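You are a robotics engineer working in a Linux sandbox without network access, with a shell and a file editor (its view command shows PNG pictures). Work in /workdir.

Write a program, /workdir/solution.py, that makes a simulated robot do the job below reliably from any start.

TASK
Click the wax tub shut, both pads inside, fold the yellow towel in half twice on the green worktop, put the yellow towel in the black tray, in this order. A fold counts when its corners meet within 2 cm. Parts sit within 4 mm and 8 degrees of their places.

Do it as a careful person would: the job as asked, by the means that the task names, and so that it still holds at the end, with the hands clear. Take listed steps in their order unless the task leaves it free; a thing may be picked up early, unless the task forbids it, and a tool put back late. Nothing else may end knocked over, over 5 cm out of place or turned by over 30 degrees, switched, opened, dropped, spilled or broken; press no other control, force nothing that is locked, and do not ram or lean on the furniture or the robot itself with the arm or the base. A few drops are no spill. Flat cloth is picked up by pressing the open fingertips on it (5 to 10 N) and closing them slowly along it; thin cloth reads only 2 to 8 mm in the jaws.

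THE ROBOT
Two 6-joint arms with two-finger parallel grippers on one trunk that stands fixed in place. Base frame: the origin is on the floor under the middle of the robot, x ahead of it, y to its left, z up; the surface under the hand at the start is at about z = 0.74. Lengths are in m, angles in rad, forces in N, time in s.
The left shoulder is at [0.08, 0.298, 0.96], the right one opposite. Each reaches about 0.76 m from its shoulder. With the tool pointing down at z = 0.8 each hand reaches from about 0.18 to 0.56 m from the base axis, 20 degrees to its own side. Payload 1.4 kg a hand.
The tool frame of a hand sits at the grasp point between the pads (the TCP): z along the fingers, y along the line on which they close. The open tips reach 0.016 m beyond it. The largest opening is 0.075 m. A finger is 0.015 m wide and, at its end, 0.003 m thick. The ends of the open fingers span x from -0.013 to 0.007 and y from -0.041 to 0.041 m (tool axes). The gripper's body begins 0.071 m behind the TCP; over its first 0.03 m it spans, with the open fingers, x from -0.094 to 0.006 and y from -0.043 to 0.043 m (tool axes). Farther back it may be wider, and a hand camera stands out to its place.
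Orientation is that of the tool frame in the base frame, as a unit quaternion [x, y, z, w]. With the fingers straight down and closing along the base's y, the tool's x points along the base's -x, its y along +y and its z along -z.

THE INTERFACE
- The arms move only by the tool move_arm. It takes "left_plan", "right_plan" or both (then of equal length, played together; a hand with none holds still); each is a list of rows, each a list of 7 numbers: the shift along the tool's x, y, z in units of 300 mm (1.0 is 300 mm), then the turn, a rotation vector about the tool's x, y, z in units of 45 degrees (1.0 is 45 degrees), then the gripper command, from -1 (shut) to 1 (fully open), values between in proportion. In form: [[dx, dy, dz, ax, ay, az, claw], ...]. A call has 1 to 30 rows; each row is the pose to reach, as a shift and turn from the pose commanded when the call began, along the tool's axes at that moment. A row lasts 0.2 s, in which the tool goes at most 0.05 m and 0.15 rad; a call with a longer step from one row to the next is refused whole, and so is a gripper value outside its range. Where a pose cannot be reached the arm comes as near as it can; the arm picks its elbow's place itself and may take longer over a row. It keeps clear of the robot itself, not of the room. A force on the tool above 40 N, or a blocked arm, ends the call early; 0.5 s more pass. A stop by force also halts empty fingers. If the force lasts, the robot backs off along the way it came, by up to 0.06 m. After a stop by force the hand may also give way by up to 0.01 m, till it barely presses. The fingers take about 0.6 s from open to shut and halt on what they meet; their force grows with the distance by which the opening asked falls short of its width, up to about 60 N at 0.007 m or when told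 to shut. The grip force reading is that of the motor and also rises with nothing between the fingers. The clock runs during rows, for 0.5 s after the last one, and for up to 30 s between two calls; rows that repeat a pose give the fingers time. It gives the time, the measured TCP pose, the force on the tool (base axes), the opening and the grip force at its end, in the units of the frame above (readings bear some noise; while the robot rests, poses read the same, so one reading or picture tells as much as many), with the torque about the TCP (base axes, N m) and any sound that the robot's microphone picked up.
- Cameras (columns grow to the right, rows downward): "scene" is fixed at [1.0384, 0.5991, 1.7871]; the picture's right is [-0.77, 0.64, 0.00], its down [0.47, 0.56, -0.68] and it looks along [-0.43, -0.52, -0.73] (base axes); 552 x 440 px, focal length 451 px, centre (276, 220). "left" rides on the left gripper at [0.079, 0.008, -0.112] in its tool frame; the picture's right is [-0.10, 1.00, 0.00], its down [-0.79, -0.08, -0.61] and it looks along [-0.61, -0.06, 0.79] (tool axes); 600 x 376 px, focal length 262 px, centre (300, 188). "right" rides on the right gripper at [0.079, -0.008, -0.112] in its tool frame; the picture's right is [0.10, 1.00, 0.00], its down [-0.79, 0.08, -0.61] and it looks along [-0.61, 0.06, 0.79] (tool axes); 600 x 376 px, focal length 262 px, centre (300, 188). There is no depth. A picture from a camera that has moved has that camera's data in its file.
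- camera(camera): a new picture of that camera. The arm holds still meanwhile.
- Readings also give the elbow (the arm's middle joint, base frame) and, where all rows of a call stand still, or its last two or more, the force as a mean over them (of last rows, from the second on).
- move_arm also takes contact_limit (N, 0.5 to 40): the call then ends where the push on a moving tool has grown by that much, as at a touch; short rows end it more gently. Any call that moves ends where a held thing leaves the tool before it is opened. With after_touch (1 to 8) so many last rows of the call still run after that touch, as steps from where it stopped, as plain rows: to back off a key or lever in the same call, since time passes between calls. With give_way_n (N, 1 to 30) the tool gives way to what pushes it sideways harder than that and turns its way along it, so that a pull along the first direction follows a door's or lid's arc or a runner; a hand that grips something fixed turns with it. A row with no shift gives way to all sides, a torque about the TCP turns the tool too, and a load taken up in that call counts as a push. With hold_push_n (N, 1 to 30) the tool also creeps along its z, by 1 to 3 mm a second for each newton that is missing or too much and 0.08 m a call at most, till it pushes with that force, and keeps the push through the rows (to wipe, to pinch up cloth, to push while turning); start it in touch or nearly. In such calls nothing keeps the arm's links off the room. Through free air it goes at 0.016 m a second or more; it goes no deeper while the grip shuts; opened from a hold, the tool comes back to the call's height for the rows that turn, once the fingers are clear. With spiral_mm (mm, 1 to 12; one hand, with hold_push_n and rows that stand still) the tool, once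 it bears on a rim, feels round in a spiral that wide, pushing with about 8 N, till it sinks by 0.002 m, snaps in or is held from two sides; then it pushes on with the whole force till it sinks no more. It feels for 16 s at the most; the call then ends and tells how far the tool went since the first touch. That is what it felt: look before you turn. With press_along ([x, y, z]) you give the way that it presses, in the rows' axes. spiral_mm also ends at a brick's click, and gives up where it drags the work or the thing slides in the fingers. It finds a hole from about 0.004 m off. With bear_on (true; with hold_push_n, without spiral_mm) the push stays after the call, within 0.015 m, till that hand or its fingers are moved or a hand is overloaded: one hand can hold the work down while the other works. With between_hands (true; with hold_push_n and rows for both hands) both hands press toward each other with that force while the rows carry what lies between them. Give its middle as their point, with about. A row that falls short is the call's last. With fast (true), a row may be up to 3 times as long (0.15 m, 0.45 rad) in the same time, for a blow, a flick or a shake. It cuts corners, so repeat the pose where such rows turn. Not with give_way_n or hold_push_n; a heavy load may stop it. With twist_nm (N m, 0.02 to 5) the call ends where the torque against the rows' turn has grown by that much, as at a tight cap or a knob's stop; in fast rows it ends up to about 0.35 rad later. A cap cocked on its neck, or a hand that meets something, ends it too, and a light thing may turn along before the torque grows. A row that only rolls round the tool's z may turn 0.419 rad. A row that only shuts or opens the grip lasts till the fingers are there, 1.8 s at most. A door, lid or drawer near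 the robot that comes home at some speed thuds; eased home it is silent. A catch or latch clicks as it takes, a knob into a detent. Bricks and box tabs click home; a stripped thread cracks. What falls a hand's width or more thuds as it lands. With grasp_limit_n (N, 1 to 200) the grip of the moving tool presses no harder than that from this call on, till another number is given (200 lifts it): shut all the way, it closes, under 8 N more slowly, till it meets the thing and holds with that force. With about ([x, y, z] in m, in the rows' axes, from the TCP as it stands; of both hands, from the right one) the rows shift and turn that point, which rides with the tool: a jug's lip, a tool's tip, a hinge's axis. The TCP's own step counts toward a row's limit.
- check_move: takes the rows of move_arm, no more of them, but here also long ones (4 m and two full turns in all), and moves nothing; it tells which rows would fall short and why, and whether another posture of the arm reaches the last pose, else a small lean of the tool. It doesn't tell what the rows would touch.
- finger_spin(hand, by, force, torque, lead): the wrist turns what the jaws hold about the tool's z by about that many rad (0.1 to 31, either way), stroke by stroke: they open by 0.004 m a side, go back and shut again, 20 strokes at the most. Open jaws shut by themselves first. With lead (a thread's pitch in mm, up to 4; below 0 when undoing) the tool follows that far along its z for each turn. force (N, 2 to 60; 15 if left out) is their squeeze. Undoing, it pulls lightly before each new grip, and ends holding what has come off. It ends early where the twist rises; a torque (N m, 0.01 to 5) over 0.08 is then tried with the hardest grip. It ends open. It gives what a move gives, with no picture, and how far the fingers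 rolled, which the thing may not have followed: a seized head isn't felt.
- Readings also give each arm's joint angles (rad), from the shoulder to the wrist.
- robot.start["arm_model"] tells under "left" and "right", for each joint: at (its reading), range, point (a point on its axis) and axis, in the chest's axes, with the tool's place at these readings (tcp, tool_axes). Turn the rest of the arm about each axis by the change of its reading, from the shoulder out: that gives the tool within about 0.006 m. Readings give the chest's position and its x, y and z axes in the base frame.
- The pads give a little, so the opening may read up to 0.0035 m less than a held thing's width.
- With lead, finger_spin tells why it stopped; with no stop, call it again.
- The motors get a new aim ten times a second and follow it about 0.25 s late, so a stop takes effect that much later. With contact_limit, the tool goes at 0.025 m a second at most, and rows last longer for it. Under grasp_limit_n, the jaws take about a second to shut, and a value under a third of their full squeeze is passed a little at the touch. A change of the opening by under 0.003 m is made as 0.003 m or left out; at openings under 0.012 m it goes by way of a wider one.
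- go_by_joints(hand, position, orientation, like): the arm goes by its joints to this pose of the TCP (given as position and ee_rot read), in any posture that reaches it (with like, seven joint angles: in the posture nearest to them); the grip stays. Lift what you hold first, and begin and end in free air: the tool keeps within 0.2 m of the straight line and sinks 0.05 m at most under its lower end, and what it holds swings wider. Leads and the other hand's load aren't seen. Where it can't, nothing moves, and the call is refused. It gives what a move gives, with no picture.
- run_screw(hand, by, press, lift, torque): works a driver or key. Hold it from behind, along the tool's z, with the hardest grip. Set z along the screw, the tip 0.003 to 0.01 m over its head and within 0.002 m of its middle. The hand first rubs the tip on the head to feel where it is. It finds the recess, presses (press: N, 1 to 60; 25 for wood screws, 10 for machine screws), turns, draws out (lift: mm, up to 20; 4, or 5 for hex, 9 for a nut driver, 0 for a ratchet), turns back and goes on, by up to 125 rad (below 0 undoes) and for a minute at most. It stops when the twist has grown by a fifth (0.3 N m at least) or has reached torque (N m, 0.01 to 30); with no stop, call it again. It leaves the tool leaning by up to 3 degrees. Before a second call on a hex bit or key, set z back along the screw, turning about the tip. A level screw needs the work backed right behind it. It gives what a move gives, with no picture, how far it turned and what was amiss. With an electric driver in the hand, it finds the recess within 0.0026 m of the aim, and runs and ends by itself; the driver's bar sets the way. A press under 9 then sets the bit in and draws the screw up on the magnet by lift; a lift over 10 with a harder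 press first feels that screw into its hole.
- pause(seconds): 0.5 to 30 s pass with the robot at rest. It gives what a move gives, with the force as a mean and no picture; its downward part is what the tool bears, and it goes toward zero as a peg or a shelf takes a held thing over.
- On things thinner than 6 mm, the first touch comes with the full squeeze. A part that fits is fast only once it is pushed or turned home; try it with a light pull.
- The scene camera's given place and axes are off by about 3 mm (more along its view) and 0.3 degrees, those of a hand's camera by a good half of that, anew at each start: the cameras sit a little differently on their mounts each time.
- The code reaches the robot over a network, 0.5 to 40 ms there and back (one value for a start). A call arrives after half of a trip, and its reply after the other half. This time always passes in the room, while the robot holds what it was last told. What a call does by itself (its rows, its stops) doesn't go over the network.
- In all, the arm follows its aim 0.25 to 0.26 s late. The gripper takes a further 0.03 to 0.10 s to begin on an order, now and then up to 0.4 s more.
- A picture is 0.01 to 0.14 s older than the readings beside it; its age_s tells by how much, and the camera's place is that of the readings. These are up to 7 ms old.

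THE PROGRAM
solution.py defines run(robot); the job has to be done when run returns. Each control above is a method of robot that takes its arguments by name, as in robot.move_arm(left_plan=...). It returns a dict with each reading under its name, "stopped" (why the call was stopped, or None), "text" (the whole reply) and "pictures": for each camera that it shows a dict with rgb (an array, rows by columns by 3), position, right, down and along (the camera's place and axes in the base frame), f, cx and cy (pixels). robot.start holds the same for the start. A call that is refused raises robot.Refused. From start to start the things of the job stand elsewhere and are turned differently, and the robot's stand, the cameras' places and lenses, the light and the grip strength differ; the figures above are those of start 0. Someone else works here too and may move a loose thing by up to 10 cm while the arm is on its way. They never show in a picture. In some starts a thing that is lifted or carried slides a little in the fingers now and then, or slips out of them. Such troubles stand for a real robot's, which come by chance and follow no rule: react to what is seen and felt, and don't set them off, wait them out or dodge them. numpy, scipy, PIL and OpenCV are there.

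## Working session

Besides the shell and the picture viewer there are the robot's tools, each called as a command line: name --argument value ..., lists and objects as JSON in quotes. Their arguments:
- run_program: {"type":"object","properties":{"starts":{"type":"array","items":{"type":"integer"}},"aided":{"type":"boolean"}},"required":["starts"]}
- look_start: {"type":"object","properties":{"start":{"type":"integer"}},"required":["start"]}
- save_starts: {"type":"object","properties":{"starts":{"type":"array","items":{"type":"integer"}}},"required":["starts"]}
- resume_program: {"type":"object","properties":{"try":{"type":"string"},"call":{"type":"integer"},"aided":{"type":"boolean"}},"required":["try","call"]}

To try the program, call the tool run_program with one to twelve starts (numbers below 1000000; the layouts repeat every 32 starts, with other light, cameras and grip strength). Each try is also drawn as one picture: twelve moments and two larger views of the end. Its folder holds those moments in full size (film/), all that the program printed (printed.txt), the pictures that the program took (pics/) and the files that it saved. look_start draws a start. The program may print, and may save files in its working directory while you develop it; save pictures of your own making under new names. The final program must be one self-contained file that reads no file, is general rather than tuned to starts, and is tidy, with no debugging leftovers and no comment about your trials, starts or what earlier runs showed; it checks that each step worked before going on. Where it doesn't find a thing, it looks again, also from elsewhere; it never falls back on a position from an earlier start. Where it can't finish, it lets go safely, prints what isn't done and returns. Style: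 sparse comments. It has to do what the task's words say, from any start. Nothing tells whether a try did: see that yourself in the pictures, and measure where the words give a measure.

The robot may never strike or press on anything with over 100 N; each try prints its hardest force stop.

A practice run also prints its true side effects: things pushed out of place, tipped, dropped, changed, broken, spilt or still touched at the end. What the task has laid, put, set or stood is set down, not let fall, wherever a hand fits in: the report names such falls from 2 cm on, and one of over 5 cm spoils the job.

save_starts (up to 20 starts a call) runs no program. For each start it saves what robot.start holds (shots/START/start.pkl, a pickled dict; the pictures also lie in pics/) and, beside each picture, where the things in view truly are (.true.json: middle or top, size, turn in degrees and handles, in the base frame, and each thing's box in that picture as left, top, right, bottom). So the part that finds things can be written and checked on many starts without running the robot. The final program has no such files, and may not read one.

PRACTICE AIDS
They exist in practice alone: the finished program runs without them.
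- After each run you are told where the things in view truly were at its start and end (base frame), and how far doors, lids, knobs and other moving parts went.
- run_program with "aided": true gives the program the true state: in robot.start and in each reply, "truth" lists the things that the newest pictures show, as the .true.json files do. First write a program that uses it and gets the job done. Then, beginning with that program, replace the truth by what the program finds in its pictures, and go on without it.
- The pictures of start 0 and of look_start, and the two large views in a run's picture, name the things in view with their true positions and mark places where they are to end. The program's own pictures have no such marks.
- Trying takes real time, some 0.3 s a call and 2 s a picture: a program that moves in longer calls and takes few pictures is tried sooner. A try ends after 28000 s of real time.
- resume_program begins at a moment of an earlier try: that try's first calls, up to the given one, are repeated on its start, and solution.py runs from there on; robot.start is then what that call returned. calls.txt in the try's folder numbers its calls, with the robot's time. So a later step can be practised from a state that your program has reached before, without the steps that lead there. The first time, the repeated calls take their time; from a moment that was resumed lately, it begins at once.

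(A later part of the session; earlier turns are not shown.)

```bash
cd /workdir && cp dev/d_towel_v4.py src/d_towel.py && echo "{'all': dict()}" > dev/variants.txt && wc -l src/*.py && cat src/a_core.py
```

```text
  343 src/a_core.py
  404 src/b_vision.py
  338 src/c_tub.py
  321 src/d_towel.py
   27 src/e_survey.py
   22 src/f_main.py
   15 src/f_tub.py
   18 src/g_final.py
 1488 total
"""Put two wax pads in their tub, click its lid shut, fold the towel twice and lay it in the tray."""
from contextlib import suppress
from itertools import product

import cv2
import numpy as np
from scipy.optimize import least_squares
from scipy.spatial.transform import Rotation

TABLE = 0.74
CLOTH = TABLE + 0.004
UP = np.array([0.0, 0.0, 1.0])
OPEN = 0.075
TIP = np.array([0.002, 0.0, 0.016])
JOINTS = [0, 1, 3, 4, 5, 6]
# Per joint: the lag that friction causes, the play in the gears (rad) and the stiffness (N m / rad).
LAG = np.array([0.006, 0.022, 0.015, 0.011, 0.007, 0.009])
PLAY = np.array([0.0033, 0.0017, 0.0004, 0.0008, 0.0016, 0.0019])
STIFF = np.array([80.0, 80.0, 80.0, 40.0, 10.0, 10.0])
CARRY = TABLE + 0.105
RIM, LID_SEAT = 0.064, 0.052
TRAY, TRAY_RIM = 0.26, 0.04
GRIP_HEIGHT = {"pad": 0.007, "lid": 0.0045}
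SQUEEZE = {"pad": 25, "lid": 45}
# By layers of cloth: what the jaws have to read at the first, the second and any later grip.
LEAST_WIDTHS = {1: (0.0018, 0.0018, 0.0014), 2: (0.005, 0.005, 0.004), 4: (0.0114, 0.0096, 0.0077)}
# Round things as cylinders: radius, bottom, top.
SHAPES = {
    "pad": [(0.0225, 0.001, 0.016)],
    "lid": [(0.030, 0.0, 0.015)],
    "tub": [(0.027, 0.0, 0.064), (0.029, 0.049, 0.051)],
    "mouth": [(0.0247, RIM, RIM)],
}
KINDS = ("pad", "lid", "tub")


class Trouble(Exception):
    """The job can't be finished."""


    """A step failed and is worth another try."""


def rot(v):
    return Rotation.from_rotvec(v).as_matrix()


def rotvec(R):
    return Rotation.from_matrix(R).as_rotvec()


def norm(v):
    return float(np.linalg.norm(v))


def unit(v):
    return np.asarray(v, float) / max(norm(v), 1e-9)


def at(p, z):
    return np.array([p[0], p[1], z], float)


def heading(v):
    return float(np.arctan2(v[1], v[0]))


def way(angle):
    return np.array([np.cos(angle), np.sin(angle), 0.0])


def facing(yaw, tilt=0.0, toward=None):
    """Fingers down, the camera looking along yaw; the fingers lean by tilt toward a heading."""
    lean = np.cross(way(yaw if toward is None else toward), UP)
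    return rot(lean * tilt) @ rot(UP * yaw) @ np.diag([-1.0, 1.0, -1.0])


class Arm:
    """Kinematics of one arm; offsets and shift take the motors' readings to the hand's true pose."""

    def __init__(self, name, start):
        model = start["arm_model"][name]
        chest = np.array(start["chest position"])
        self.name = name
        self.side = 1 if name == "left" else -1
        self.zero = np.array(model["at"])[JOINTS]
        self.low, self.high = np.array(model["range"])[JOINTS].T
        self.low[2] = 0.38
        self.points = np.array(model["point"])[JOINTS] + chest
        self.axes = np.array([unit(model["axis"][j]) for j in JOINTS])
        self.tcp = np.array(model["tcp"]) + chest
        self.frame = Rotation.from_matrix(np.array(model["tool_axes"]).T).as_matrix()
        self.base = at(self.points[0], 0)
        self.offsets, self.shift = np.zeros(6), np.zeros(3)
        self.opening = OPEN
        self.q = self.zero
        self.update(start)
        self.sent, self.adrift = self.motor, False

    def update(self, reply):
        q = np.array(reply[self.name + "_joint angles"])[JOINTS]
        p, _, J = self.chain(q)
        self.motor = q + np.linalg.pinv(J[:3]) @ (reply[self.name + "_position"] - p)
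        self.q = np.clip(self.q, self.motor - PLAY, self.motor + PLAY)
        self.width = reply[self.name + "_grip_width"]
        self.force = np.array(reply.get(self.name + "_mean force", reply[self.name + "_contact_force"]))

    @property
    def p(self):
        return self.fk(self.q)[0]

    @property
    def R(self):
        return self.fk(self.q)[1]

    def chain(self, q):
        """The TCP's pose as the robot reckons it, and its Jacobian."""
        R, t = np.eye(3), np.zeros(3)
        points, axes = np.zeros((6, 3)), np.zeros((6, 3))
        for i, turn in enumerate(rot(self.axes * (q - self.zero)[:, None])):
            points[i], axes[i] = R @ self.points[i] + t, R @ self.axes[i]
            t = t + R @ (self.points[i] - turn @ self.points[i])
            R = R @ turn
        p = R @ self.tcp + t
        return p, R @ self.frame, np.vstack([np.cross(axes, p - points).T, axes.T])

    def fk(self, q):
        """The true pose of the point between the fingertips, and its Jacobian."""
        p, R, J = self.chain(q + self.offsets)
        J[:3] += np.cross(J[3:].T, R @ TIP).T
        return p + R @ TIP + self.shift, R, J

    def ik(self, p, R, q):
        weight = np.array([1, 1, 1, 0.3, 0.3, 0.3])
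        for _ in range(40):
            now_p, now_R, J = self.fk(q)
            error = np.r_[p - now_p, rotvec(R @ now_R.T)] * weight
            if norm(error) < 2e-5:
                break
            J = J * weight[:, None]
            step = J.T @ np.linalg.solve(J @ J.T + 2e-5 * np.eye(6), error)
            stuck = np.where(step > 0, q >= self.high, q <= self.low)
            if stuck.any():
                step = np.linalg.lstsq(J * ~stuck, error, rcond=1e-3)[0]
            q = np.clip(q + step * min(1, 0.3 / max(np.abs(step).max(), 1e-9)), self.low, self.high)
        return q, norm(error)

    def bend(self, p, R, margin=0.08):
        """The elbow's angle at a pose; 0 if the pose is out of reach."""
        q, error = self.ik(p, R, np.array([-self.bearing(p), 0.7, 1.4, 0.8, 1.57, 0.0]))
        return q[2] * (error < 3e-4 and np.all(q > self.low + margin) and np.all(q < self.high - margin))

    def leaning(self, p, R, toward):
        """Leans an orientation toward a heading till the arm gets to p without stretching."""
        for tilt in np.radians(np.arange(0, 37, 4)):
            leant = rot(np.cross(way(toward), UP) * tilt) @ R
            if self.bend(p, leant) > 0.8:
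                break
        return leant

    def lag(self, q):
        """How far each joint trails its command; the shoulder's friction grows with its load."""
        lag = LAG + PLAY
        lag[1] += 0.045 * (norm(self.chain(q)[0][:2] - self.base[:2]) - 0.4)
        return lag

    def bearing(self, p):
        return heading(np.asarray(p)[:2] - self.base[:2])


class Rig:
    """Moves the soft arms; commands lead each joint by its friction lag."""

    def __init__(self, robot):
        self.robot = robot
        self.left, self.right = Arm("left", robot.start), Arm("right", robot.start)
        self.arms = (self.left, self.right)
        self.scene_fix = np.zeros(6)
        self.reply = robot.start
        self.snapped, self.rested = False, True

    def take(self, reply):
        self.reply, self.rested = reply, False
        self.snapped |= "snap" in str(reply.get("heard"))
        for arm in self.arms:
            arm.update(reply)

    def play(self, plans, **options):
        """plans: for each arm, rows of (joint angles, opening). Returns why it stopped early, if it did."""
        rows = {arm: [(arm.sent, arm.opening)] for arm in plans}
        for i in range(len(next(iter(plans.values())))):
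            now = {arm: np.clip(plan[i][0], arm.low + 0.01, arm.high - 0.01) for arm, plan in plans.items()}
            ends = [(arm.chain(rows[arm][-1][0]), arm.chain(q)) for arm, q in now.items()]
            parts = 1 + int(max(max(norm(a[0] - b[0]) / 0.045, norm(rotvec(a[1].T @ b[1])) / 0.14) for a, b in ends))
            for arm, q in now.items():
                rows[arm] += [(part, plans[arm][i][1]) for part in np.linspace(rows[arm][-1][0], q, parts + 1)[1:]]
        for first in range(1, len(next(iter(rows.values()))), 30):
            call = {}
            for arm in rows:
                p0, R0, _ = arm.chain(arm.sent)
                call[arm.name + "_plan"] = []
                for q, opening in rows[arm][first:first + 30]:
                    p, R, _ = arm.chain(q)
                    row = np.r_[R0.T @ (p - p0) / 0.3, rotvec(R0.T @ R) / (np.pi / 4), np.clip(2 * opening / OPEN - 1, -1, 1)]
                    call[arm.name + "_plan"].append(row.tolist())
            self.take(self.robot.move_arm(**call, **options))
            stop = self.reply["stopped"] or ("out of reach" if "out of reach" in self.reply["text"] else None)
            for arm in rows:
                arm.sent, arm.opening = rows[arm][first:first + 30][-1]
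            if stop:
                for arm in rows:
                    arm.sent, arm.opening, arm.adrift = arm.motor, rows[arm][first][1], True
                return stop
        return None

    def anchor(self, arm):
        """Rows count from the last command, which is unknown once a call has ended early; this sets it anew."""
        p, R, _ = arm.chain(arm.sent)
        with suppress(self.robot.Refused):
            self.take(self.robot.go_by_joints(hand=arm.name, position=p.tolist(), like=np.insert(arm.sent, 2, 0).tolist(),
                                              orientation=Rotation.from_matrix(R).as_quat().tolist()))
            arm.adrift = False
            debug('anchored', mm(arm.chain(arm.motor)[0] - p))

    def move(self, paths, step=0.03, hold=1, opening=None, **options):
        """paths: for each arm, the same number of (fingertip position, orientation) waypoints."""
        for arm in paths:
            if arm.adrift and arm.p[2] > TABLE + 0.085:
                self.anchor(arm)
        poses = {arm: [] for arm in paths}
        last = {arm: (arm.p, arm.R) for arm in paths}
        for i in range(len(next(iter(paths.values())))):
            turns = {arm: rotvec(last[arm][1].T @ paths[arm][i][1]) for arm in paths}
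            parts = 1 + int(max(max(norm(paths[a][i][0] - last[a][0]) / step, norm(turns[a]) / min(0.13, 6 * step))
                                for a in paths))
            for arm in paths:
                p0, R0 = last[arm]
                for t in np.arange(1, parts + 1) / parts:
                    poses[arm].append((p0 + (paths[arm][i][0] - p0) * t, R0 @ rot(turns[arm] * t)))
                last[arm] = paths[arm][i]
        plans = {}
        for arm in paths:
            q, reached, lead, plan = arm.q, arm.q, np.zeros(6), []
            for p, R in poses[arm]:
                q, error = arm.ik(p, R, q)
                if error > 0.02:
                    raise Again("a place is out of reach")
                moved = np.abs(q - reached) > 0.003
                lead = np.where(moved, np.sign(q - reached), lead)
                reached = np.where(moved, q, reached)
                plan.append((q + lead * arm.lag(q), arm.opening if opening is None else opening))
            plans[arm] = plan + plan[-1:] * hold
        return self.play(plans, **options)

    def creep(self, aims):
        """Eases the joints' commands over to these angles."""
        rows = 2 + int(max(np.max(np.abs(aim - arm.motor) - arm.lag(arm.q)) for arm, aim in aims.items()).clip(0) / 0.01)
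        plans = {}
        for arm, aim in aims.items():
            taut = arm.motor + np.clip(aim - arm.motor, -0.7 * arm.lag(arm.q), 0.7 * arm.lag(arm.q))
            plans[arm] = [(q, arm.opening) for q in np.linspace(taut, aim, rows)]
        return self.play(plans)

    def settle(self, goals, across=0.001, height=0.002, tries=6):
        """Creeps up on fingertip positions: the shoulder sets the height, the wrist the rest; the elbow is too jerky."""
        last = {arm: np.zeros(6) for arm in goals}
        for _ in range(tries):
            aims = {}
            for arm, goal in goals.items():
                p, _, J = arm.fk(arm.q)
                error, step = goal - p, np.zeros(6)
                if abs(error[2]) > height:
                    step[[1, 3, 4]] = np.linalg.lstsq(J[:3, [1, 3, 4]], error, rcond=0.02)[0]
                elif norm(error[:2]) > across:
                    step[3:5] = np.linalg.lstsq(J[:2, 3:5], error[:2], rcond=0.02)[0]
                step = np.clip(step, -0.08, 0.08) * (np.abs(step) > 0.002)
                if step.any():
                    fresh = arm.q + step + np.sign(step) * arm.lag(arm.q) * np.where(step * last[arm] < 0, 0.75, 0.9)
                    further = arm.sent + np.sign(step) * np.clip(np.abs(step), 0.0035, 0.012)
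                    aims[arm] = np.where(step == 0, arm.motor, np.where(step * last[arm] > 0, further, fresh))
                last[arm] = step
            if not aims or self.creep(aims):
                break

    def allows(self, arm, poses):
        """Whether the arm gets to these poses, one after another, clear of the robot itself."""
        if not all(arm.bend(p, R) for p, R in poses):
            return False
        if min((p - 0.13 * R[:, 2])[0] for p, R in poses) > 0.33:
            return True
        p0, R0, _ = arm.chain(arm.sent)
        q, rows = arm.q, []
        for p, R in poses:
            q = arm.ik(p - [0.01, 0, 0.012], R, q)[0]
            p, R, _ = arm.chain(q)
            rows.append(np.r_[R0.T @ (p - p0) / 0.3, rotvec(R0.T @ R) / (np.pi / 4), 1].tolist())
        return "fall short" not in self.robot.check_move(**{arm.name + "_plan": rows})["text"]

    def bearing_on(self, arm, force):
        """Joint commands that make the fingertips push with this force where they stand."""
        give = arm.fk(arm.q)[2][:3].T @ force / STIFF
        return arm.motor + give + np.clip(give, -LAG, LAG)

    def grip(self, arms, opening, rows=3, **options):
        return self.play({arm: [(arm.motor, w) for w in np.linspace(arm.opening, opening, rows + 1)[1:]] + [(arm.motor, opening)]
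                          for arm in arms}, **options)

    def park(self, arms, opening=None):
        """Takes the hands up and aside, out of the scene camera's way."""
        paths = {}
        for arm in arms:
            above = at(arm.p, max(arm.p[2], TABLE + 0.12))
            aside = np.array([0.29, arm.side * 0.38, 0.93])
            if norm(arm.p - aside) > 0.03:
                paths[arm] = [(above, arm.leaning(above, arm.R, arm.bearing(above))), (aside, facing(0))]
        if paths:
            self.move(paths, step=0.04, opening=opening)

    def slide(self, arm, p, R, shift, opening):
        """Presses the fingertips on a thing and slides it along the worktop."""
        self.move({arm: [(p + shift / 2 + UP * 0.07, R), (p + UP * 0.03, R)]}, opening=opening)
        self.move({arm: [(p, R), (p + shift, R)]}, step=0.006)
        self.move({arm: [(p + shift + UP * 0.07, R)]})

    def look(self, arm=None):
        if arm and not self.rested:
            # A hand comes to rest later than its readings do.
            self.take(self.robot.pause(seconds=0.7))
            self.rested = True
        name = arm.name if arm else "scene"
        return View(self.robot.camera(camera=name)["pictures"][name], arm, self.scene_fix)

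    def seek(self, finder, name):
        """What finder makes of the scene camera's view or, failing that, of the hands' views from above."""
        for arm, y in ((None, 0), (None, 0), (self.right, -0.35), (self.right, -0.1), (self.left, 0.1)):
            self.park(self.arms)
            if arm:
                self.move({arm: [(np.array([0.28, y, 0.98]), facing(0))]}, step=0.04)
            found = finder(self.look(arm))
            if found is not None:
                return found
        raise Trouble(f"the {name} can't be found")
```

```bash
cd /workdir && cat src/d_towel.py
```

```text
class Hold:
    """A hand's hold on an edge of the cloth; inward leads from that edge across the cloth."""

    def __init__(self, arm, edge, inward, yaw, bite, tilt=0.0):
        self.arm, self.edge, self.inward, self.yaw = arm, edge, inward, yaw
        self.opening, self.tilt, self.pitch = bite + 0.006, tilt, 0.0
        self.grip, self.target, self.radius, self.flat = None, None, None, 0.0

    def facing(self, tilt):
        return rot(np.cross(way(self.yaw), UP) * self.pitch) @ facing(self.yaw, tilt, heading(self.inward))

    def pose(self, p):
        toward = heading(self.inward) if self.inward[0] > 0.7 else self.arm.bearing(p)
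        return p, self.arm.leaning(p, self.facing(self.tilt), toward)

    def suit(self, places):
        """Leans the hand forward, for the whole of the hold, till it gets to these places at their tilts."""
        for self.pitch in np.radians(np.arange(0, 25, 4)):
            if all(self.arm.bend(p, self.facing(tilt)) > 0.8 for p, tilt in places):
                break

    def over(self, height):
        """The pose with the outer fingertip so high above the worktop, just outside the edge."""
        jaws = self.inward * np.cos(self.tilt) + UP * np.sin(self.tilt)
        return self.pose(at(self.edge - self.inward * 0.006, TABLE + height) + jaws * self.opening / 2)

    def arc(self, half, degrees):
        """A pose on the arc round the place where the fold is to lie; midway it is flatter, so the cloth stays slack."""
        angle = np.radians(degrees)
        hinge = at(self.target - self.inward * half, TABLE)
        radius = self.radius * (1 - self.flat * max(np.sin(2 * angle) - 0.3, 0) / 0.7)
        return self.pose(hinge + radius * (self.inward * np.cos(angle) + UP * np.sin(angle)))


class Towel:
    """Both hands fold the near edge onto the far one; the right folds the strip and draws it into the tray."""

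    def __init__(self, rig):
        self.rig = rig
        self.size = None
        self.holds = []
        self.tries = 0

    def find(self, layers):
        """The towel's corners, if it lies flat in so many layers."""
        def corners_in(view):
            corners = towel_corners(view, TABLE + 0.004 * layers)
            if corners is None:
                return None
            sides = np.linalg.norm(corners - np.roll(corners, -1, 0), axis=1)
            size = sides[1:].mean() if layers == 1 else self.size
            expected = size / np.array([1 + (layers > 2), 1 + (layers > 1)] * 2)
            debug('find', mm(corners[:, :2]).tolist(), mm(sides - expected))
            tw(self.rig)
            if size > 0.2 and np.all(np.abs(sides - expected - 0.004 * layers) < 0.032 + 0.002 * layers):
                self.size = size
                return corners

        return self.rig.seek(corners_in, "towel, flat and square,")

    def approach(self, holds, locate):
        """Comes down over the edges; locate(hold, view) tells where a hand's edge really is."""
        rig = self.rig
        for height in (0.08, 0.045, 0.045, 0.045):
            rig.move({h.arm: [h.over(height)] for h in holds}, opening=holds[0].opening)
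            shifts = []
            for hold in holds:
                edge = locate(hold, rig.look(hold.arm))
                debug('approach', hold.arm.name, mm(hold.edge), edge is not None and mm(edge))
                if edge is None or norm(edge[:2] - hold.edge[:2]) > 0.04:
                    raise Again("the towel isn't where it was seen")
                shifts.append(norm(edge[:2] - hold.edge[:2]))
                hold.edge = edge
            if height < 0.05 and max(shifts) < 0.009:
                return
        raise Again("the towel's edge can't be made out")

    def pinch(self, holds, layers):
        """Sets one finger on the cloth and the other on the worktop beside it, presses, shuts them slowly and lifts."""
        rig, arms, height = self.rig, [hold.arm for hold in holds], 0.016 + 0.004 * layers
        rig.move({h.arm: [h.over(height)] for h in holds}, step=0.012)
        rig.settle({h.arm: h.over(height)[0] for h in holds}, across=0.0015, height=0.005)
        rig.move({h.arm: [h.over(-0.002)] for h in holds}, step=0.005)
        if any(arm.p[2] > TABLE + 0.025 for arm in arms):
            raise Again("a finger has landed on something")
        self.holds = holds
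        for hold in holds:
            hold.grip = hold.arm.p
        for _ in range(4):
            rig.play({arm: [(rig.bearing_on(arm, -7 * UP), arm.opening)] * 2 for arm in arms})
            show(rig, 'pressed', arms)
            # The jaws take no step under 3 mm without opening first.
            plans, steps = {}, min(16 if holds[0].tilt else 8, int(min(arm.opening for arm in arms) / 0.0033))
            for hold, arm in zip(holds, arms):
                # A tilted hand has to sink as it shuts, to keep its outer finger down.
                sink = np.linalg.pinv(arm.fk(arm.q)[2]) @ np.r_[-UP * np.sin(hold.tilt) * arm.opening / 2, 0, 0, 0]
                plans[arm] = [(arm.sent + sink * t, arm.opening * (1 - t)) for t in np.arange(1, steps + 1) / steps]
            if not rig.play(plans, grasp_limit_n=200) or any(arm.width < 0.012 for arm in arms):
                break
            for arm in arms:
                arm.opening = arm.width
        rig.grip(arms, 0.0, rows=1)
        show(rig, 'shut', arms)
        self.carry({arm: [(at(arm.p, TABLE + 0.04), arm.R)] for arm in arms}, step=0.012)
        shots(rig, 'lift', arms, False)
        least = LEAST_WIDTHS[layers][min(self.tries, 3) - 1]
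        if any(arm.width < least for arm in arms):
            raise Again("the jaws hold too few layers")

    def carry(self, paths, step=0.02, hold=1):
        """Moves with the cloth in hand."""
        for _ in range(3):
            stop = self.rig.move(paths, step=step, hold=hold)
            if any(arm.width < 0.0012 for arm in paths):
                raise Again("the towel has slipped")
            if not stop:
                return
            paths = {arm: path[-1:] for arm, path in paths.items()}
        raise Again("the hand is held up")

    def let_go(self):
        """Lowers what the hands hold, opens them and lifts them clear."""
        rig, holds, self.holds = self.rig, self.holds, []
        if holds:
            rig.move({h.arm: [h.pose(at(h.arm.p, TABLE + 0.02))] for h in holds}, step=0.012, contact_limit=12)
            rig.grip([h.arm for h in holds], holds[0].opening, rows=2)
            rig.move({h.arm: [h.pose(at(h.arm.p, TABLE + 0.1))] for h in holds})

    def corner(self, arm, guess, normals):
        """A corner that lies on the worktop and its edges' normals, as the scene camera or else the hand sees them."""
        for camera in (None, arm):
            found = find_corner(self.rig.look(camera).towel_border(guess[2]), guess, normals, 0.12, 0.05)
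            debug('corner', 'hand' if camera else 'scene', arm.name, found and mm(found[0]))
            if found:
                return found
        raise Again("a far corner can't be seen")

    def overhang(self, hold, layers):
        """How far the held edge would lie beyond the opposite one, reckoned from where the fold is; None if that is hidden."""
        probe = hold.target + way(hold.yaw) * 0.04
        for camera in (hold.arm, None):
            view, half = self.rig.look(camera), 0.07 if camera or layers > 1 else 0.15
            far = rounded_edge(view, probe, hold.inward, 0.0025 * layers, half, 0.02)
            fold = rounded_edge(view, probe - hold.inward * self.size / 2, -hold.inward, 0.01 * layers - 0.003, half, 0.04)
            if far is not None and fold is not None:
                debug('overhang', hold.arm.name, [round(1000 * (self.size - 2 * (far - fold) @ hold.inward)), 'h' if camera else 's'], 'radius', mm(hold.radius))
                return self.size - 2 * (far - fold) @ hold.inward
        return None

    def lay(self, holds, layers, low, high):
        """Lays the held edge on the opposite one, and lays it anew till its overhang is between low and high."""
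        half, angles, aim = self.size / 2, (90, 65, 42, 22, 7 + 2 * layers), (low + high) / 2
        for tries_left in range(3, -1, -1):
            self.carry({h.arm: [h.arc(half, angle) for angle in angles] for h in holds})
            overs = [self.overhang(hold, layers) for hold in holds]
            show(self.rig, 'laid', [h.arm for h in holds])
            tw(self.rig, 'laid')
            if not tries_left or all(over is None or low < over <= high for over in overs):
                return
            # A fold rolls on when it is pulled, but goes back only when it is lifted.
            too_far = any(over and over > high for over in overs)
            back = (25, 45, 75, 100, 65) if too_far else (25,)
            self.carry({h.arm: [h.arc(half, angle) for angle in back] for h in holds}, step=0.025, hold=0)
            for hold, over in zip(holds, overs):
                if over and over > high:
                    hold.radius -= np.clip(0.45 * (over - aim), 0.006, 0.016)
                elif over and over <= low:
                    hold.radius += np.clip(0.7 * (aim - over), 0.005, 0.016)
            angles, low = angles[-3:], min(low, -0.003)

    def first_fold(self):
        rig, inset = self.rig, 0.015
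        tray = rig.seek(find_tray, "tray")
        corners = self.find(1)
        scene, half = rig.look(), self.size / 2
        ahead, left = towel_axes(corners)
        holds = [Hold(arm, corner - left * arm.side * inset, ahead, heading(-left * arm.side), 0.03)
                 for arm, corner in zip(rig.arms, corners)]

        def near_corner(hold, view):
            side = left * hold.arm.side
            found = find_corner(view.towel_border(), hold.edge + side * inset, [-ahead, side], 0.1)
            return found and found[0] - side * inset

        self.approach(holds, near_corner)
        self.pinch(holds, 1)
        # The far edge is drawn within reach, as far as leaves the fold on the worktop and room beside tray and tub.
        far = max(0.49, worktop_edge(scene) + 0.028 + half * (1 + abs(left[0])))
        middle, apart = (holds[0].edge + holds[1].edge) / 2, (holds[0].grip - holds[1].grip) @ left + 0.004
        miss = ((holds[0].grip + holds[1].grip) / 2 - middle) @ left
        middle = middle + ahead * (max(far - 0.25, 0.228 + half * abs(left[0])) - middle[0])
        shifts = [max(0.052 - beside(tray, middle + ahead * 0.17 - left * half), 0.0)]
        shifts += [(foot - middle) @ left - half - 0.05 for foot in find_round(scene, "tub")]
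        debug('shifts', mm(shifts))
        middle = middle + left * np.clip(min(shifts), -0.02, 0.04)
        self.carry({h.arm: [h.pose(at(middle + left * h.arm.side * apart / 2, TABLE + 0.17))] for h in holds})
        for hold, flat in zip(holds, (0.12, 0.14)):
            hold.target, hold.radius, hold.flat = at(hold.arm.p + ahead * 0.25, CLOTH), 0.1495, flat
        self.carry({h.arm: [h.arc(half, 90)] for h in holds})
        ends = [self.corner(h.arm, h.target + left * h.arm.side * inset, [ahead, left * h.arm.side])[0] for h in holds]
        tw(rig, 'far')
        left = unit(ends[0] - ends[1])
        # The top layer's right corner is to fall a little short: inside the second fold it gains on the outer one.
        middle = (ends[0] + ends[1]) / 2 + left * (0.005 + miss)
        for hold in holds:
            hold.target = middle + left * hold.arm.side * apart / 2
            hold.inward, hold.yaw = np.cross(left, UP), heading(-left * hold.arm.side)
        self.lay(holds, 1, -0.03, 0.03)
        self.holds = []
        rig.grip(rig.arms, 0.035, rows=2)
        # The open fingers comb the rolled-up edge flat.
        rig.move({h.arm: [h.pose(at(h.arm.p + h.inward * 0.045, TABLE + 0.027))] for h in holds}, step=0.012)
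        rig.move({h.arm: [h.pose(at(h.arm.p - h.inward * 0.04, TABLE + 0.1))] for h in holds})
        shots(rig, 'FOLD1', None, False)

    def take_side(self, hold, back, layers, tray):
        """Takes hold of the right edge, so far back from its far corner."""
        rig, left, ahead = self.rig, hold.inward, way(hold.yaw)
        room = beside(tray, hold.edge)
        debug('room', mm(room))
        if room < 0.028:
            p, R = hold.pose(at(hold.edge + left * 0.08, TABLE + 0.0025 * layers - 0.005))
            rig.slide(hold.arm, p, R, left * (0.045 - min(room, 0.028)), 0.05)
            raise Again("the towel lies too close to the tray")

        def locate(hold, view):
            top = TABLE + 0.0055 * layers
            rim = edge_line(view.towel_border(top), at(hold.edge + ahead * back + left * 0.08, top), ahead)
            edge = edge_line(view.towel_border(TABLE + 0.003 * layers), hold.edge, -left, 0.05)
            return edge and edge[0] + ahead * ((rim[0] - edge[0]) @ ahead - back if rim else 0)

        self.approach([hold], locate)
        self.pinch([hold], layers)

    def second_fold(self):
        rig, arm, half = self.rig, self.rig.right, self.size / 2
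        tray, back = rig.seek(find_tray, "tray"), half / 2 - 0.007
        corners = self.find(2)
        ahead, left = towel_axes(corners)
        hold = Hold(arm, corners[2] - ahead * back, left, heading(ahead), 0.042, 0.14)
        crease = rounded_edge(rig.look(), corners[1] + left * 0.05, -ahead, 0.007, 0.045, 0.025)
        # The left edge is drawn within reach, as far as leaves the fold clear of the tray.
        target = corners[3] - ahead * back - left * 0.02
        while norm((target - arm.base)[:2]) > 0.42 and beside(tray, target) > half + 0.075:
            target = target - left * 0.005
        top, lean = at(target - left * 0.255, TABLE + 0.16), -0.2
        hold.suit([(hold.edge, hold.tilt), (top, 0), (top + left * 0.09, 0), (target - left * 0.04 + UP * 0.02, lean)])
        debug('pitch', np.degrees(hold.pitch))
        self.take_side(hold, back, 2, tray)
        if crease is not None:
            # The two layers' edges needn't be flush; the crease tells where they end on average.
            back += np.clip(half - (hold.grip - crease) @ ahead - back, -0.012, 0.012) / 2
        debug('back', mm(back))
        hold.tilt, hold.target, hold.radius, hold.flat = 0.0, target, 0.145 + 0.01 * hold.pitch, 0.1
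        rise = at(max(hold.edge, top, key=lambda p: p @ left), TABLE + 0.12)
        self.carry({arm: [hold.pose(rise), hold.pose(top), hold.arc(half, 100)]})
        corner, normals = self.corner(arm, at(target + ahead * back, TABLE + 0.008), [left, ahead])
        tw(rig, 'far')
        left = unit(left + normals[0])
        ahead = np.cross(left, UP)
        far = rounded_edge(rig.look(), corner - left * 0.05, ahead, 0.003, 0.045, 0.025)
        back += 0.006 if far is None else 0.002 + (corner - far) @ ahead
        debug('back', mm(back))
        hold.target, hold.inward, hold.yaw, hold.tilt = corner - ahead * back, left, heading(ahead), lean
        self.lay([hold], 2, -0.005, 0.029)
        debug('lean', np.degrees(np.arcsin(arm.R[:, 2] @ hold.inward)))
        self.holds = []
        rig.grip([arm], 0.055, rows=2)
        rig.move({arm: [hold.pose(arm.p + left * 0.01 + UP * 0.03), hold.pose(at(arm.p - left * 0.02, TABLE + 0.12))]}, step=0.015)
        shots(rig, 'FOLD2', [arm], True)

    def stow(self):
        """Takes the stack by its fold; the free edges trail over the tray's rim, so that none of them turns under."""
        rig, arm, nearer = self.rig, self.rig.right, 0.028
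        tray = rig.seek(find_tray, "tray")
        corners = self.find(4)
        ahead, left = towel_axes(corners)
        bite, tilt = (0.058, 0.26) if self.tries == 1 else (0.068, 0.2)
        hold = Hold(arm, (corners[1] + corners[2]) / 2 - ahead * nearer, left, heading(ahead), bite, tilt)

        def way_in(middle, turn):
            return [middle - way(turn) * 0.022 + way(turn + np.pi / 2) * across + UP * height for across, height in
                    ((0.125, 0.074), (0.05, 0.074), (-0.005, 0.07), (-0.028, 0.058), (-0.042, 0.035))]

        hold.suit([(p, hold.tilt) for p in [hold.edge] + way_in(*tray)])
        self.take_side(hold, self.size / 4 + nearer, 4, tray)
        self.carry({arm: [hold.pose(at(hold.edge + left * 0.01, TABLE + 0.062))]}, step=0.012)
        for part in (slice(0, 3), slice(3, 5)):
            tray = find_tray(rig.look()) or tray
            hold.yaw, hold.inward = tray[1], way(tray[1] + np.pi / 2)
            self.carry({arm: [hold.pose(p) for p in way_in(*tray)[part]]}, step=0.015)
            shots(rig, 'mid' if part.start else 'over', [arm], False)
        for _ in range(2):
            view = rig.look()
            tray = find_tray(view) or tray
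            trailing = towel_extent(view, tray)[1, 1]
            debug('trailing', mm(trailing))
            if not 0.112 < trailing < 0.2 or beside(tray, arm.p) < 0.05 - TRAY:
                break
            self.carry({arm: [hold.pose(arm.p - hold.inward * min(trailing - 0.1, 0.03))]}, step=0.012)
        self.holds = []
        rig.grip([arm], 0.04, rows=4)
        rig.move({arm: [hold.pose(at(arm.p, TABLE + 0.14))]}, step=0.015)
        shots(rig, 'STOWED', [arm], True)
        tray = rig.seek(find_tray, "tray")
        debug('stowed', mm(towel_extent(rig.look(), tray)).tolist())
        if np.abs(towel_extent(rig.look(), tray)).max() > TRAY / 2 - 0.007:
            raise Trouble("the towel doesn't lie inside the tray")

    def do(self, step):
        why = ""
        for self.tries in range(1, 7):
            try:
                return step()
            except Again as again:
                why = str(again)
                debug('AGAIN', again)
                self.let_go()
        raise Trouble(why)
```

```bash
cd /workdir && cat src/c_tub.py src/e_survey.py src/g_final.py src/f_main.py dev/final.py mk.sh
```

```text
def hand_points(opening):
    """A rough shell of the fingers, the gripper's body and the camera, from the fingertips in tool axes."""
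    points = [(x, side * (opening / 2 + y), -0.076 * t)
              for t in np.linspace(0, 1, 8) for side in (-1, 1)
              for x, y in ((0.008 - 0.016 * t, 0.0), (-0.012 - 0.06 * t, 0.0), (-0.03 * t, 0.004 + 0.036 * t))]
    points += [(x, y, -0.087) for x in (-0.096, -0.06, -0.03, 0.004) for y in (-0.06, -0.03, 0, 0.03, 0.06)]
    points += [(0.077 + x, y, -0.128 + z) for x in (-0.02, 0.02) for y in (-0.025, 0, 0.025) for z in (-0.02, 0.02)]
    return np.array(points)


def clearance(p, R, opening, things):
    """The least distance between the hand and round things, given as (kind, foot)."""
    points = p + hand_points(opening) @ R.T
    least = 1.0
    for kind, foot in things:
        radius, _, top = SHAPES[kind][0]
        across = np.linalg.norm(points[:, :2] - foot[:2], axis=1) - radius - 0.002
        least = min(least, np.maximum(across, points[:, 2] - foot[2] - top - 0.004).min())
    return least


def lookout(p, R, tilt):
    """Where a hand has to be for its camera to see a place past what it carries."""
    return at(p, CARRY) + np.cross(R[:, 1], UP) * np.clip(0.03 - 0.09 * tilt, 0, 0.04)


def hides(view, tub, foot):
    """Whether a place is seen within the tub's outline, as its label and contents are."""
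    u, v = view.pixel(foot + UP * 0.008).round().astype(int)
    mask = silhouette(view, "tub", tub)
    return 0 <= v < mask.shape[0] and 0 <= u < mask.shape[1] and bool(mask[v, u])


class Tub:
    """The left hand puts the pads into the tub and presses the lid on."""

    TILTS = np.radians([0, 5, -5, 10, -10, 15, -15, 20, -20, 25, -25, 30, 35, 40, 45, 48])

    def __init__(self, rig):
        self.rig, self.arm = rig, rig.left
        self.things = []
        self.tilt = 0.0
        self.level, self.pads = TABLE, 0
        self.carried = None

    def others(self, foot):
        return [(kind, other) for kind, other in self.things if norm(other[:2] - foot[:2]) > 0.02]

    def known(self, kind):
        return [foot for name, foot in self.things if name == kind]

    def note(self, view, kinds=KINDS):
        """Updates the list of things by a view; what it should show but doesn't is struck off."""
        for kind in kinds:
            feet = find_round(view, kind, self.level if view.arm else TABLE)
            if kind != "tub":
                feet = [foot for foot in feet if not any(hides(view, tub, foot) for tub in self.known("tub"))]
            for foot in self.known(kind):
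                gone = view.bare(silhouette(view, kind, foot)) > 0.6
                if not gone and all(norm(foot - new) > 0.035 for new in feet):
                    feet.append(foot)
            self.things = [item for item in self.things if item[0] != kind]
            self.things += [(kind, foot) for foot in feet[:2 if kind == "pad" else 1]]

    def look(self, arm=None):
        view = self.rig.look(arm)
        self.note(view, [kind for kind in KINDS[::-1] if not (self.carried and self.carried[0] == kind)])
        return view

    def posture(self, p, tilts):
        """The cost, tilt and orientation of the best way to hold the hand at p and above it: upright, clear and unstretched."""
        options, arm, others = [], self.arm, self.others(p)
        above = at(p, max(CARRY, p[2] + 0.04))
        for turn in np.radians([0, 20, -20, 40, -40, 60, -60, 80, -80, 100, -100]):
            for tilt in tilts:
                R = facing(arm.bearing(p) + turn, tilt)
                room = min(clearance(p, R, OPEN, others), 0.015)
                if room > -0.004 and (p - 0.13 * R[:, 2])[0] > 0.23:
                    cost = 0.002 * abs(turn) + 0.0005 * norm(rotvec(arm.R.T @ R)) + 0.02 * abs(tilt) - room
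                    options.append((cost, tilt, R, False))
        while options:
            options.sort(key=lambda option: -option[0])
            cost, tilt, R, rated = options.pop()
            if not rated:
                bend = arm.bend(above, R)
                least = min(bend, arm.bend(lookout(p, R, tilt), R)) if p[2] > TABLE + RIM / 2 else bend
                options += [(cost + 0.035 * max(0.95 - least, 0), tilt, R, True)] if bend else []
            elif self.rig.allows(arm, [(above, R), (p, R)]):
                return cost, tilt, R
        return None

    def travel(self, p, R, **options):
        arm = self.arm
        high = max(CARRY, p[2])
        path = [(at(arm.p, high), arm.R)] if arm.p[2] < high - 0.015 else []
        if norm(rotvec(arm.R.T @ R)) > 2.3:
            # The short way round might lead past the wrist's stop.
            midway = at(arm.p + p + 0.3 * (arm.base - p), 2 * high) / 2
            path.append((midway, facing(arm.bearing(midway), self.tilt)))
        return self.rig.move({arm: path + [(at(p, high), R)] + ([(p, R)] if p[2] < high else [])}, **options)

    def nearest(self, kind, p):
        """The nearest thing of a kind; if none is known, it is sought from several places."""
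        for place in (None, (0.3, 0.3), (0.42, 0.15), (0.38, 0.48), (0.26, 0.1), (0.26, 0.5), (0.47, 0.3)):
            if self.known(kind):
                return min(self.known(kind), key=lambda foot: norm(foot[:2] - p[:2]))
            if place:
                self.travel(at(place, 0.95), facing(self.arm.bearing(place), 0.3 * (place[0] > 0.35)))
                self.look(self.arm)
            self.look()
        raise Trouble(f"the {kind} can't be found")

    def hover(self, kind, foot, tilts):
        """Goes above a thing, following it if it is moved. Returns its foot, the hand's orientation and the view."""
        rig, arm = self.rig, self.arm
        for _ in range(8):
            top = foot + UP * RIM * (kind == "tub")
            best = self.posture(top, tilts) or (not self.carried and self.posture(top, self.TILTS))
            if not best:
                raise Again(f"the {kind} is out of reach")
            _, self.tilt, R = best
            p = at(foot, CARRY)
            if self.carried:
                beyond = lookout(p, R, self.tilt)
                p = next((q for q in (beyond, (p + beyond) / 2) if rig.allows(arm, [(q, R)])), p)
            self.travel(p, R, opening=arm.opening if self.carried else OPEN)
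            view = self.look(arm)
            if self.carried:
                self.held(view)
            now, share = fit_round(view, kind, foot, height=1e-4 if self.carried else 0.004, reach=14)
            if share > 0.25 and norm(now[:2] - foot[:2]) < 0.012:
                return now, R, view
            debug('hover', kind, mm(foot), mm(now), round(share, 2))
            if share < 0.5:
                self.look()
                now = at(self.nearest(kind, foot), foot[2])
            foot = now
        raise Again(f"the {kind} isn't where it was seen")

    def held(self, view, least=0.62):
        """Where the carried thing's foot lies; it may have slid in the jaws."""
        arm = self.arm
        kind, offset, frame = self.carried
        if abs(arm.width - 2 * SHAPES[kind][0][0]) < 0.005:
            for reach in (4, 14):
                foot, share = fit_round(view, kind, arm.p + arm.R @ offset, arm.R @ frame, 0.004, reach, close=True)
                debug('held', kind, mm(foot), round(share, 2), mm(arm.R.T @ (foot - arm.p)), true_foot(self.rig, kind, foot))
                if share > least:
                    self.carried = (kind, arm.R.T @ (foot - arm.p), frame)
                    return foot
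        raise Again(f"the {kind} has slipped")

    def pick(self, kind, foot, tilts):
        """Feels for the worktop round a thing, rises a little and takes it."""
        rig, arm = self.rig, self.arm
        foot, R, _ = self.hover(kind, foot, tilts)
        # A tilted finger's lowest corner lies beside its middle.
        lowest = UP * 0.005 * abs(np.sin(self.tilt))
        for height, step, slack in ((0.036, 0.03, 0.02), (0.026, 0.004, 0.005)):
            if clearance(foot, R, OPEN, self.others(foot)) < -0.006:
                raise Again("something is in the way")
            rig.move({arm: [(foot + UP * height + lowest, R)]}, step=step)
            now, share = fit_round(self.look(arm), kind, foot, height=0.004, reach=12)
            debug('pick', kind, mm(foot), mm(now), round(share, 2), true_foot(rig, kind, now), 'tilt', self.tilt)
            if share < 0.3 or norm(now[:2] - foot[:2]) > slack:
                raise Again(f"the {kind} has moved")
            foot = now
        rig.move({arm: [(foot - UP * 0.004 + lowest, R)]}, step=0.006)
        floor = arm.p[2] - lowest[2]
        show(rig, 'floor %.1f' % mm(floor - foot[2]))
        if floor > foot[2] + 0.012:
            raise Again("a finger has landed on something")
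        floor = min(floor, foot[2] + 0.007)
        grasp = at(foot, floor + GRIP_HEIGHT[kind]) + lowest * (kind == "lid")
        rig.move({arm: [(grasp, R)]}, step=0.004)
        rig.settle({arm: grasp}, across=0.002, height=0.0018)
        show(rig, 'settled %s' % mm(arm.p - grasp))
        self.carried = (kind, arm.R.T @ (at(foot, foot[2]) - arm.p), arm.R.T)
        rig.grip([arm], 0.0, grasp_limit_n=SQUEEZE[kind])
        self.things = self.others(foot)
        rig.move({arm: [(arm.p + UP * 0.025, R)]}, step=0.012)
        self.held(rig.look(arm))

    def let_go(self, opening=OPEN):
        arm = self.arm
        self.rig.grip([arm], opening, rows=1)
        self.carried = None
        if arm.p[2] < CARRY:
            self.rig.move({arm: [(at(arm.p, max(CARRY, arm.p[2] + 0.03)), arm.R)]}, step=0.015)

    def set_down(self):
        """Puts what the hand still holds on a bare place that it can reach at any tilt."""
        rig, arm = self.rig, self.arm
        if not self.carried or arm.width < 0.01 or rig.snapped:
            return self.let_go()
        scene = self.look()
        green = scene.mask("green")
        ring = np.array([way(a) * r for a in np.arange(12) * np.pi / 6 for r in (0.015, 0.045)])
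        places = [np.array([x, y, self.level]) for x in np.arange(0.3, 0.53, 0.025) for y in np.arange(0.1, 0.56, 0.025)]
        for place in sorted(places, key=lambda p: norm(p[:2] - (0.38, 0.33))):
            u, v = np.clip(scene.pixel(place + ring).round().astype(int), 0, np.array(green.shape[::-1]) - 1).T
            if green[v, u].all() and all(norm(place - foot) > 0.085 for _, foot in self.things):
                best = self.posture(place, [self.tilt])
                if best and not self.travel(place + UP * 0.03, best[2]):
                    low = place - UP * (best[2] @ self.carried[1])[2]
                    rig.move({arm: [(low - UP * 0.002, best[2])]}, step=0.006)
                    if arm.p[2] < low[2] + 0.013:
                        self.things.append((self.carried[0], place))
                        return self.let_go()
        raise Trouble("there is no bare place to set a thing down")

    def fetch(self, kind):
        """Takes a thing at a tilt that also suits the tub; if there is none, it is moved to a better place first."""
        mouth = self.nearest("tub", self.arm.p) + UP * RIM
        foot = self.nearest(kind, mouth)
        options = []
        for tilt in self.TILTS[(np.abs(self.TILTS - self.tilt) < np.radians(16)) & (self.TILTS >= min(self.tilt, -0.1))]:
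            both = [self.posture(p, [tilt]) for p in (foot, mouth)]
            if all(both):
                options.append((both[0][0] + both[1][0], tilt))
        if options:
            return self.pick(kind, foot, [min(options)[1]])
        self.pick(kind, foot, self.TILTS)
        raise Again(f"the {kind} needs another grip")

    def inspect(self):
        """Looks at the tub with the empty hand and presses down what isn't home. Returns how many of its three parts are."""
        rig, arm = self.rig, self.arm
        for pressed in range(4):
            tub, R, view = self.hover("tub", self.nearest("tub", arm.p), self.TILTS)
            lid, share = fit_round(view, "lid", at(tub, self.level + LID_SEAT), height=0.004, reach=12, close=True)
            lidded = self.pads == 2 and share > 0.6
            debug('shut', mm(lid - at(tub, self.level)), round(share, 2), true_foot(self.rig, 'lid', tub))
            if lidded and (rig.snapped or pressed) and abs(lid[2] - self.level - LID_SEAT) < 0.006:
                return 3
            if not lidded:
                if self.pads:
                    # Pads near the rim blur its outline, so its height is taken from before.
                    tub = fit_round(view, "tub", at(tub, self.level))[0]
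                tub, share = fit_round(view, "mouth", tub, height=0.001 if self.pads else 0.004, reach=5)
                top, fit = filling(view, tub)
                debug('inspect', mm(tub), round(share, 2), true_foot(rig, 'tub', tub), mm(top), round(fit, 2), [t['foot_top_z'] + [t['tilt']] for t in truth(rig, 'wax pad')])
                if share > 0.5 and fit > 0.85 and (pressed or top < 0.053 or (share > 0.7 and top < 0.068)):
                    self.level = tub[2] if share > 0.85 else self.level
                    self.pads = int(top > 0.03) + int(top > 0.053)
                    return self.pads
            top = at(lid if lidded else tub, self.level + RIM)
            rig.move({arm: [(top + UP * 0.025, R)]}, opening=0.0, hold=3)
            rig.move({arm: [(top - UP * 0.008 * (not lidded), R)]}, step=0.006)
            if lidded:
                self.press()
            self.let_go(0.0)
        raise Trouble("something is stuck in the tub's mouth")

    def enter(self, depth):
        """Lowers the carried thing onto the tub, to a depth below the rim. Returns how deep it has got."""
        rig, arm = self.rig, self.arm
        for _ in range(5):
            tub, R, view = self.hover("tub", at(self.nearest("tub", arm.p), self.level), [self.tilt])
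            mouth, share = fit_round(view, "mouth", tub, height=0.002, reach=6)
            mouth = mouth if share > 0.4 else tub
            tub = fit_round(view, "tub", mouth, reach=4)[0]
            debug('align', mm(tub), mm(mouth), round(share, 2), true_foot(rig, 'tub', tub), 'tilt', self.tilt)
            mouth = mouth + UP * (RIM + 0.001)
            above = mouth + UP * 0.016 - R @ self.carried[1]
            rig.move({arm: [(above + UP * 0.008, R), (above, R)]}, step=0.012)
            view = rig.look(arm)
            self.held(view)
            now, share = fit_round(view, "tub", tub, reach=6)
            debug('align2', mm(now), round(share, 2), true_foot(rig, 'tub', tub))
            if share > 0.2 and norm(now - tub) < (0.009 if share > 0.28 else 0.004):
                mouth += now - tub
                break
            if view.bare(silhouette(view, "tub", tub)) < 0.03:
                break
            self.look(arm)
        else:
            raise Again("the tub keeps moving")
        rig.settle({arm: mouth + UP * 0.006 - arm.R @ self.carried[1]}, across=0.003, height=0.0025)
        for _ in range(2):
            # The shoulder alone does the lowering, on an arc that is aimed at the mouth.
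            arc = arm.fk(arm.q)[2][:3, 1]
            gap = (arm.p + arm.R @ self.carried[1] - mouth)[2]
            rig.settle({arm: mouth + arc * gap / arc[2] - arm.R @ self.carried[1]}, across=0.0006, height=0.01, tries=4)
        rig.creep({arm: arm.motor + np.eye(6)[1] * ((gap + 0.003) / -arc[2] + arm.lag(arm.q))})
        rig.settle({arm: mouth - UP * depth - arm.R @ self.carried[1]}, across=0.002, height=0.002, tries=3)
        show(rig, 'entered')
        # The rim now hides part of its outline.
        return (mouth - self.held(rig.look(arm), 0.42))[2]

    def insert_pad(self):
        for _ in range(3):
            if self.enter(0.006) > 0.0015:
                return self.let_go(0.056)
        raise Again("the pad doesn't go in")

    def press(self):
        """Presses harder and harder till the lid snaps."""
        rig, arm = self.rig, self.arm
        for force in (8, 14, 20, 26, 32):
            if not rig.snapped:
                rig.play({arm: [(rig.bearing_on(arm, -force * UP), 0.0)] * 2})
                show(rig, 'press %d' % force)
        rig.play({arm: [(arm.motor, 0.0)] * 2})

    def cap(self):
        for least in (0.0075, 0.0075, 0.005):
            if self.enter(0.01) > least:
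                self.press()
            if self.rig.snapped:
                return self.let_go()
        raise Again("the lid doesn't snap on")

    def close(self, views):
        for view in views:
            if view.arm is not self.rig.right:
                self.note(view, KINDS[::-1])
        why = ""
        for _ in range(14):
            try:
                parts = self.inspect()
                if parts == 3:
                    return
                self.rig.snapped = False
                if parts < 2:
                    self.fetch("pad")
                    self.insert_pad()
                else:
                    self.fetch("lid")
                    self.cap()
            except Again as again:
                why = str(again)
                debug('AGAIN', why)
                self.set_down()
                self.look()
        raise Trouble(why)


def survey(rig):
    """Views the worktop from several poses of each hand and calibrates the arms. Returns the views."""
    for _ in range(2):
        scene = rig.look()
        corners = towel_corners(scene)
        if corners is None:
            corners, scene = rig.seek(towel_corners, "towel"), rig.look()
        views = [scene] + [rig.look(arm) for arm in rig.arms]
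        for ahead, aside, z, turn in ((0.02, 0.0, 0.97, 0.4), (0.1, 0.03, 0.9, 1.4), (0.0, 0.03, 0.87, -0.1)):
            goals = {}
            for arm, corner in zip(rig.arms, corners):
                p, R = at(corner + [ahead, arm.side * aside, 0], z), facing(-arm.side * turn)
                p[0] = max(p[0], 0.28)
                while not arm.bend(p, R) and p[0] > 0.28:
                    p = p + 0.02 * unit(at(arm.base - p, 0))
                goals[arm] = [(p, R)]
            rig.move(goals, step=0.04, opening=0.0)
            views += [rig.look(arm) for arm in rig.arms]
        counts = calibrate(rig, views, corners)
        debug('calibrated', counts, [np.degrees(a.offsets).round(1) for a in rig.arms])
        if min(counts) >= 6:
            rig.park([rig.right])
            return views
        rig.park(rig.arms)
    raise Trouble("the cameras don't agree on where things lie")


def run(robot):
    rig = Rig(robot)
    tub, towel = Tub(rig), Towel(rig)
    steps = [("shutting the tub on both pads", lambda: tub.close(survey(rig))),
             ("the first fold", lambda: towel.do(towel.first_fold)),
             ("the second fold", lambda: towel.do(towel.second_fold)),
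             ("laying the towel in the tray", lambda: towel.do(towel.stow))]
    try:
        while steps:
            steps[0][1]()
            steps.pop(0)
    except (Trouble, Again, robot.Refused) as trouble:
        print(f"Not done: {', '.join(name for name, _ in steps)} ({trouble}).")
        for release in (tub.set_down if tub.carried else towel.let_go, lambda: rig.park(rig.arms, OPEN)):
            with suppress(Trouble, Again, robot.Refused):
                release()


def run(robot):
    robot = Counted(robot)
    rig = Rig(robot)
    P.update(variant(robot))
    tub, towel = Tub(rig), Towel(rig)
    left = ["shutting the tub on both pads", "the first fold", "the second fold", "laying the towel in the tray"]
    try:
        views = survey(rig)
        if not P.get('notub'): tub.close(views)
        left.pop(0)
        for step in (towel.first_fold, towel.second_fold, towel.stow):
            mark(rig, step.__name__, size=towel.size)
            towel.do(step)
            left.pop(0)
    except (Trouble, Again, robot.Refused) as trouble:
        print(f"Not done: {', '.join(left)} ({trouble}).")
        for release in (tub.set_down if tub.carried else towel.let_go, lambda: rig.park(rig.arms, OPEN)):
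            with suppress(Trouble, Again, robot.Refused):
                release()
    save()
import re, sys
parts = ['a_core', 'b_vision', 'c_tub', 'd_towel', 'e_survey', 'g_final']
text = '\n\n\n'.join(open(f'/workdir/src/{p}.py').read().strip('\n') for p in parts) + '\n'
lines = [l for l in text.split('\n') if not re.match(r'\s*(debug|show|shots|tw)\(', l)]
text = re.sub(r'\n{4,}', '\n\n\n', '\n'.join(lines))
open(sys.argv[1] if len(sys.argv) > 1 else '/workdir/solution.py', 'w').write(text)
#!/bin/sh
cd /workdir; cat src/a_core.py src/b_vision.py dev/dbg.py "$@" > solution.py; python3 -m py_compile solution.py; date
```

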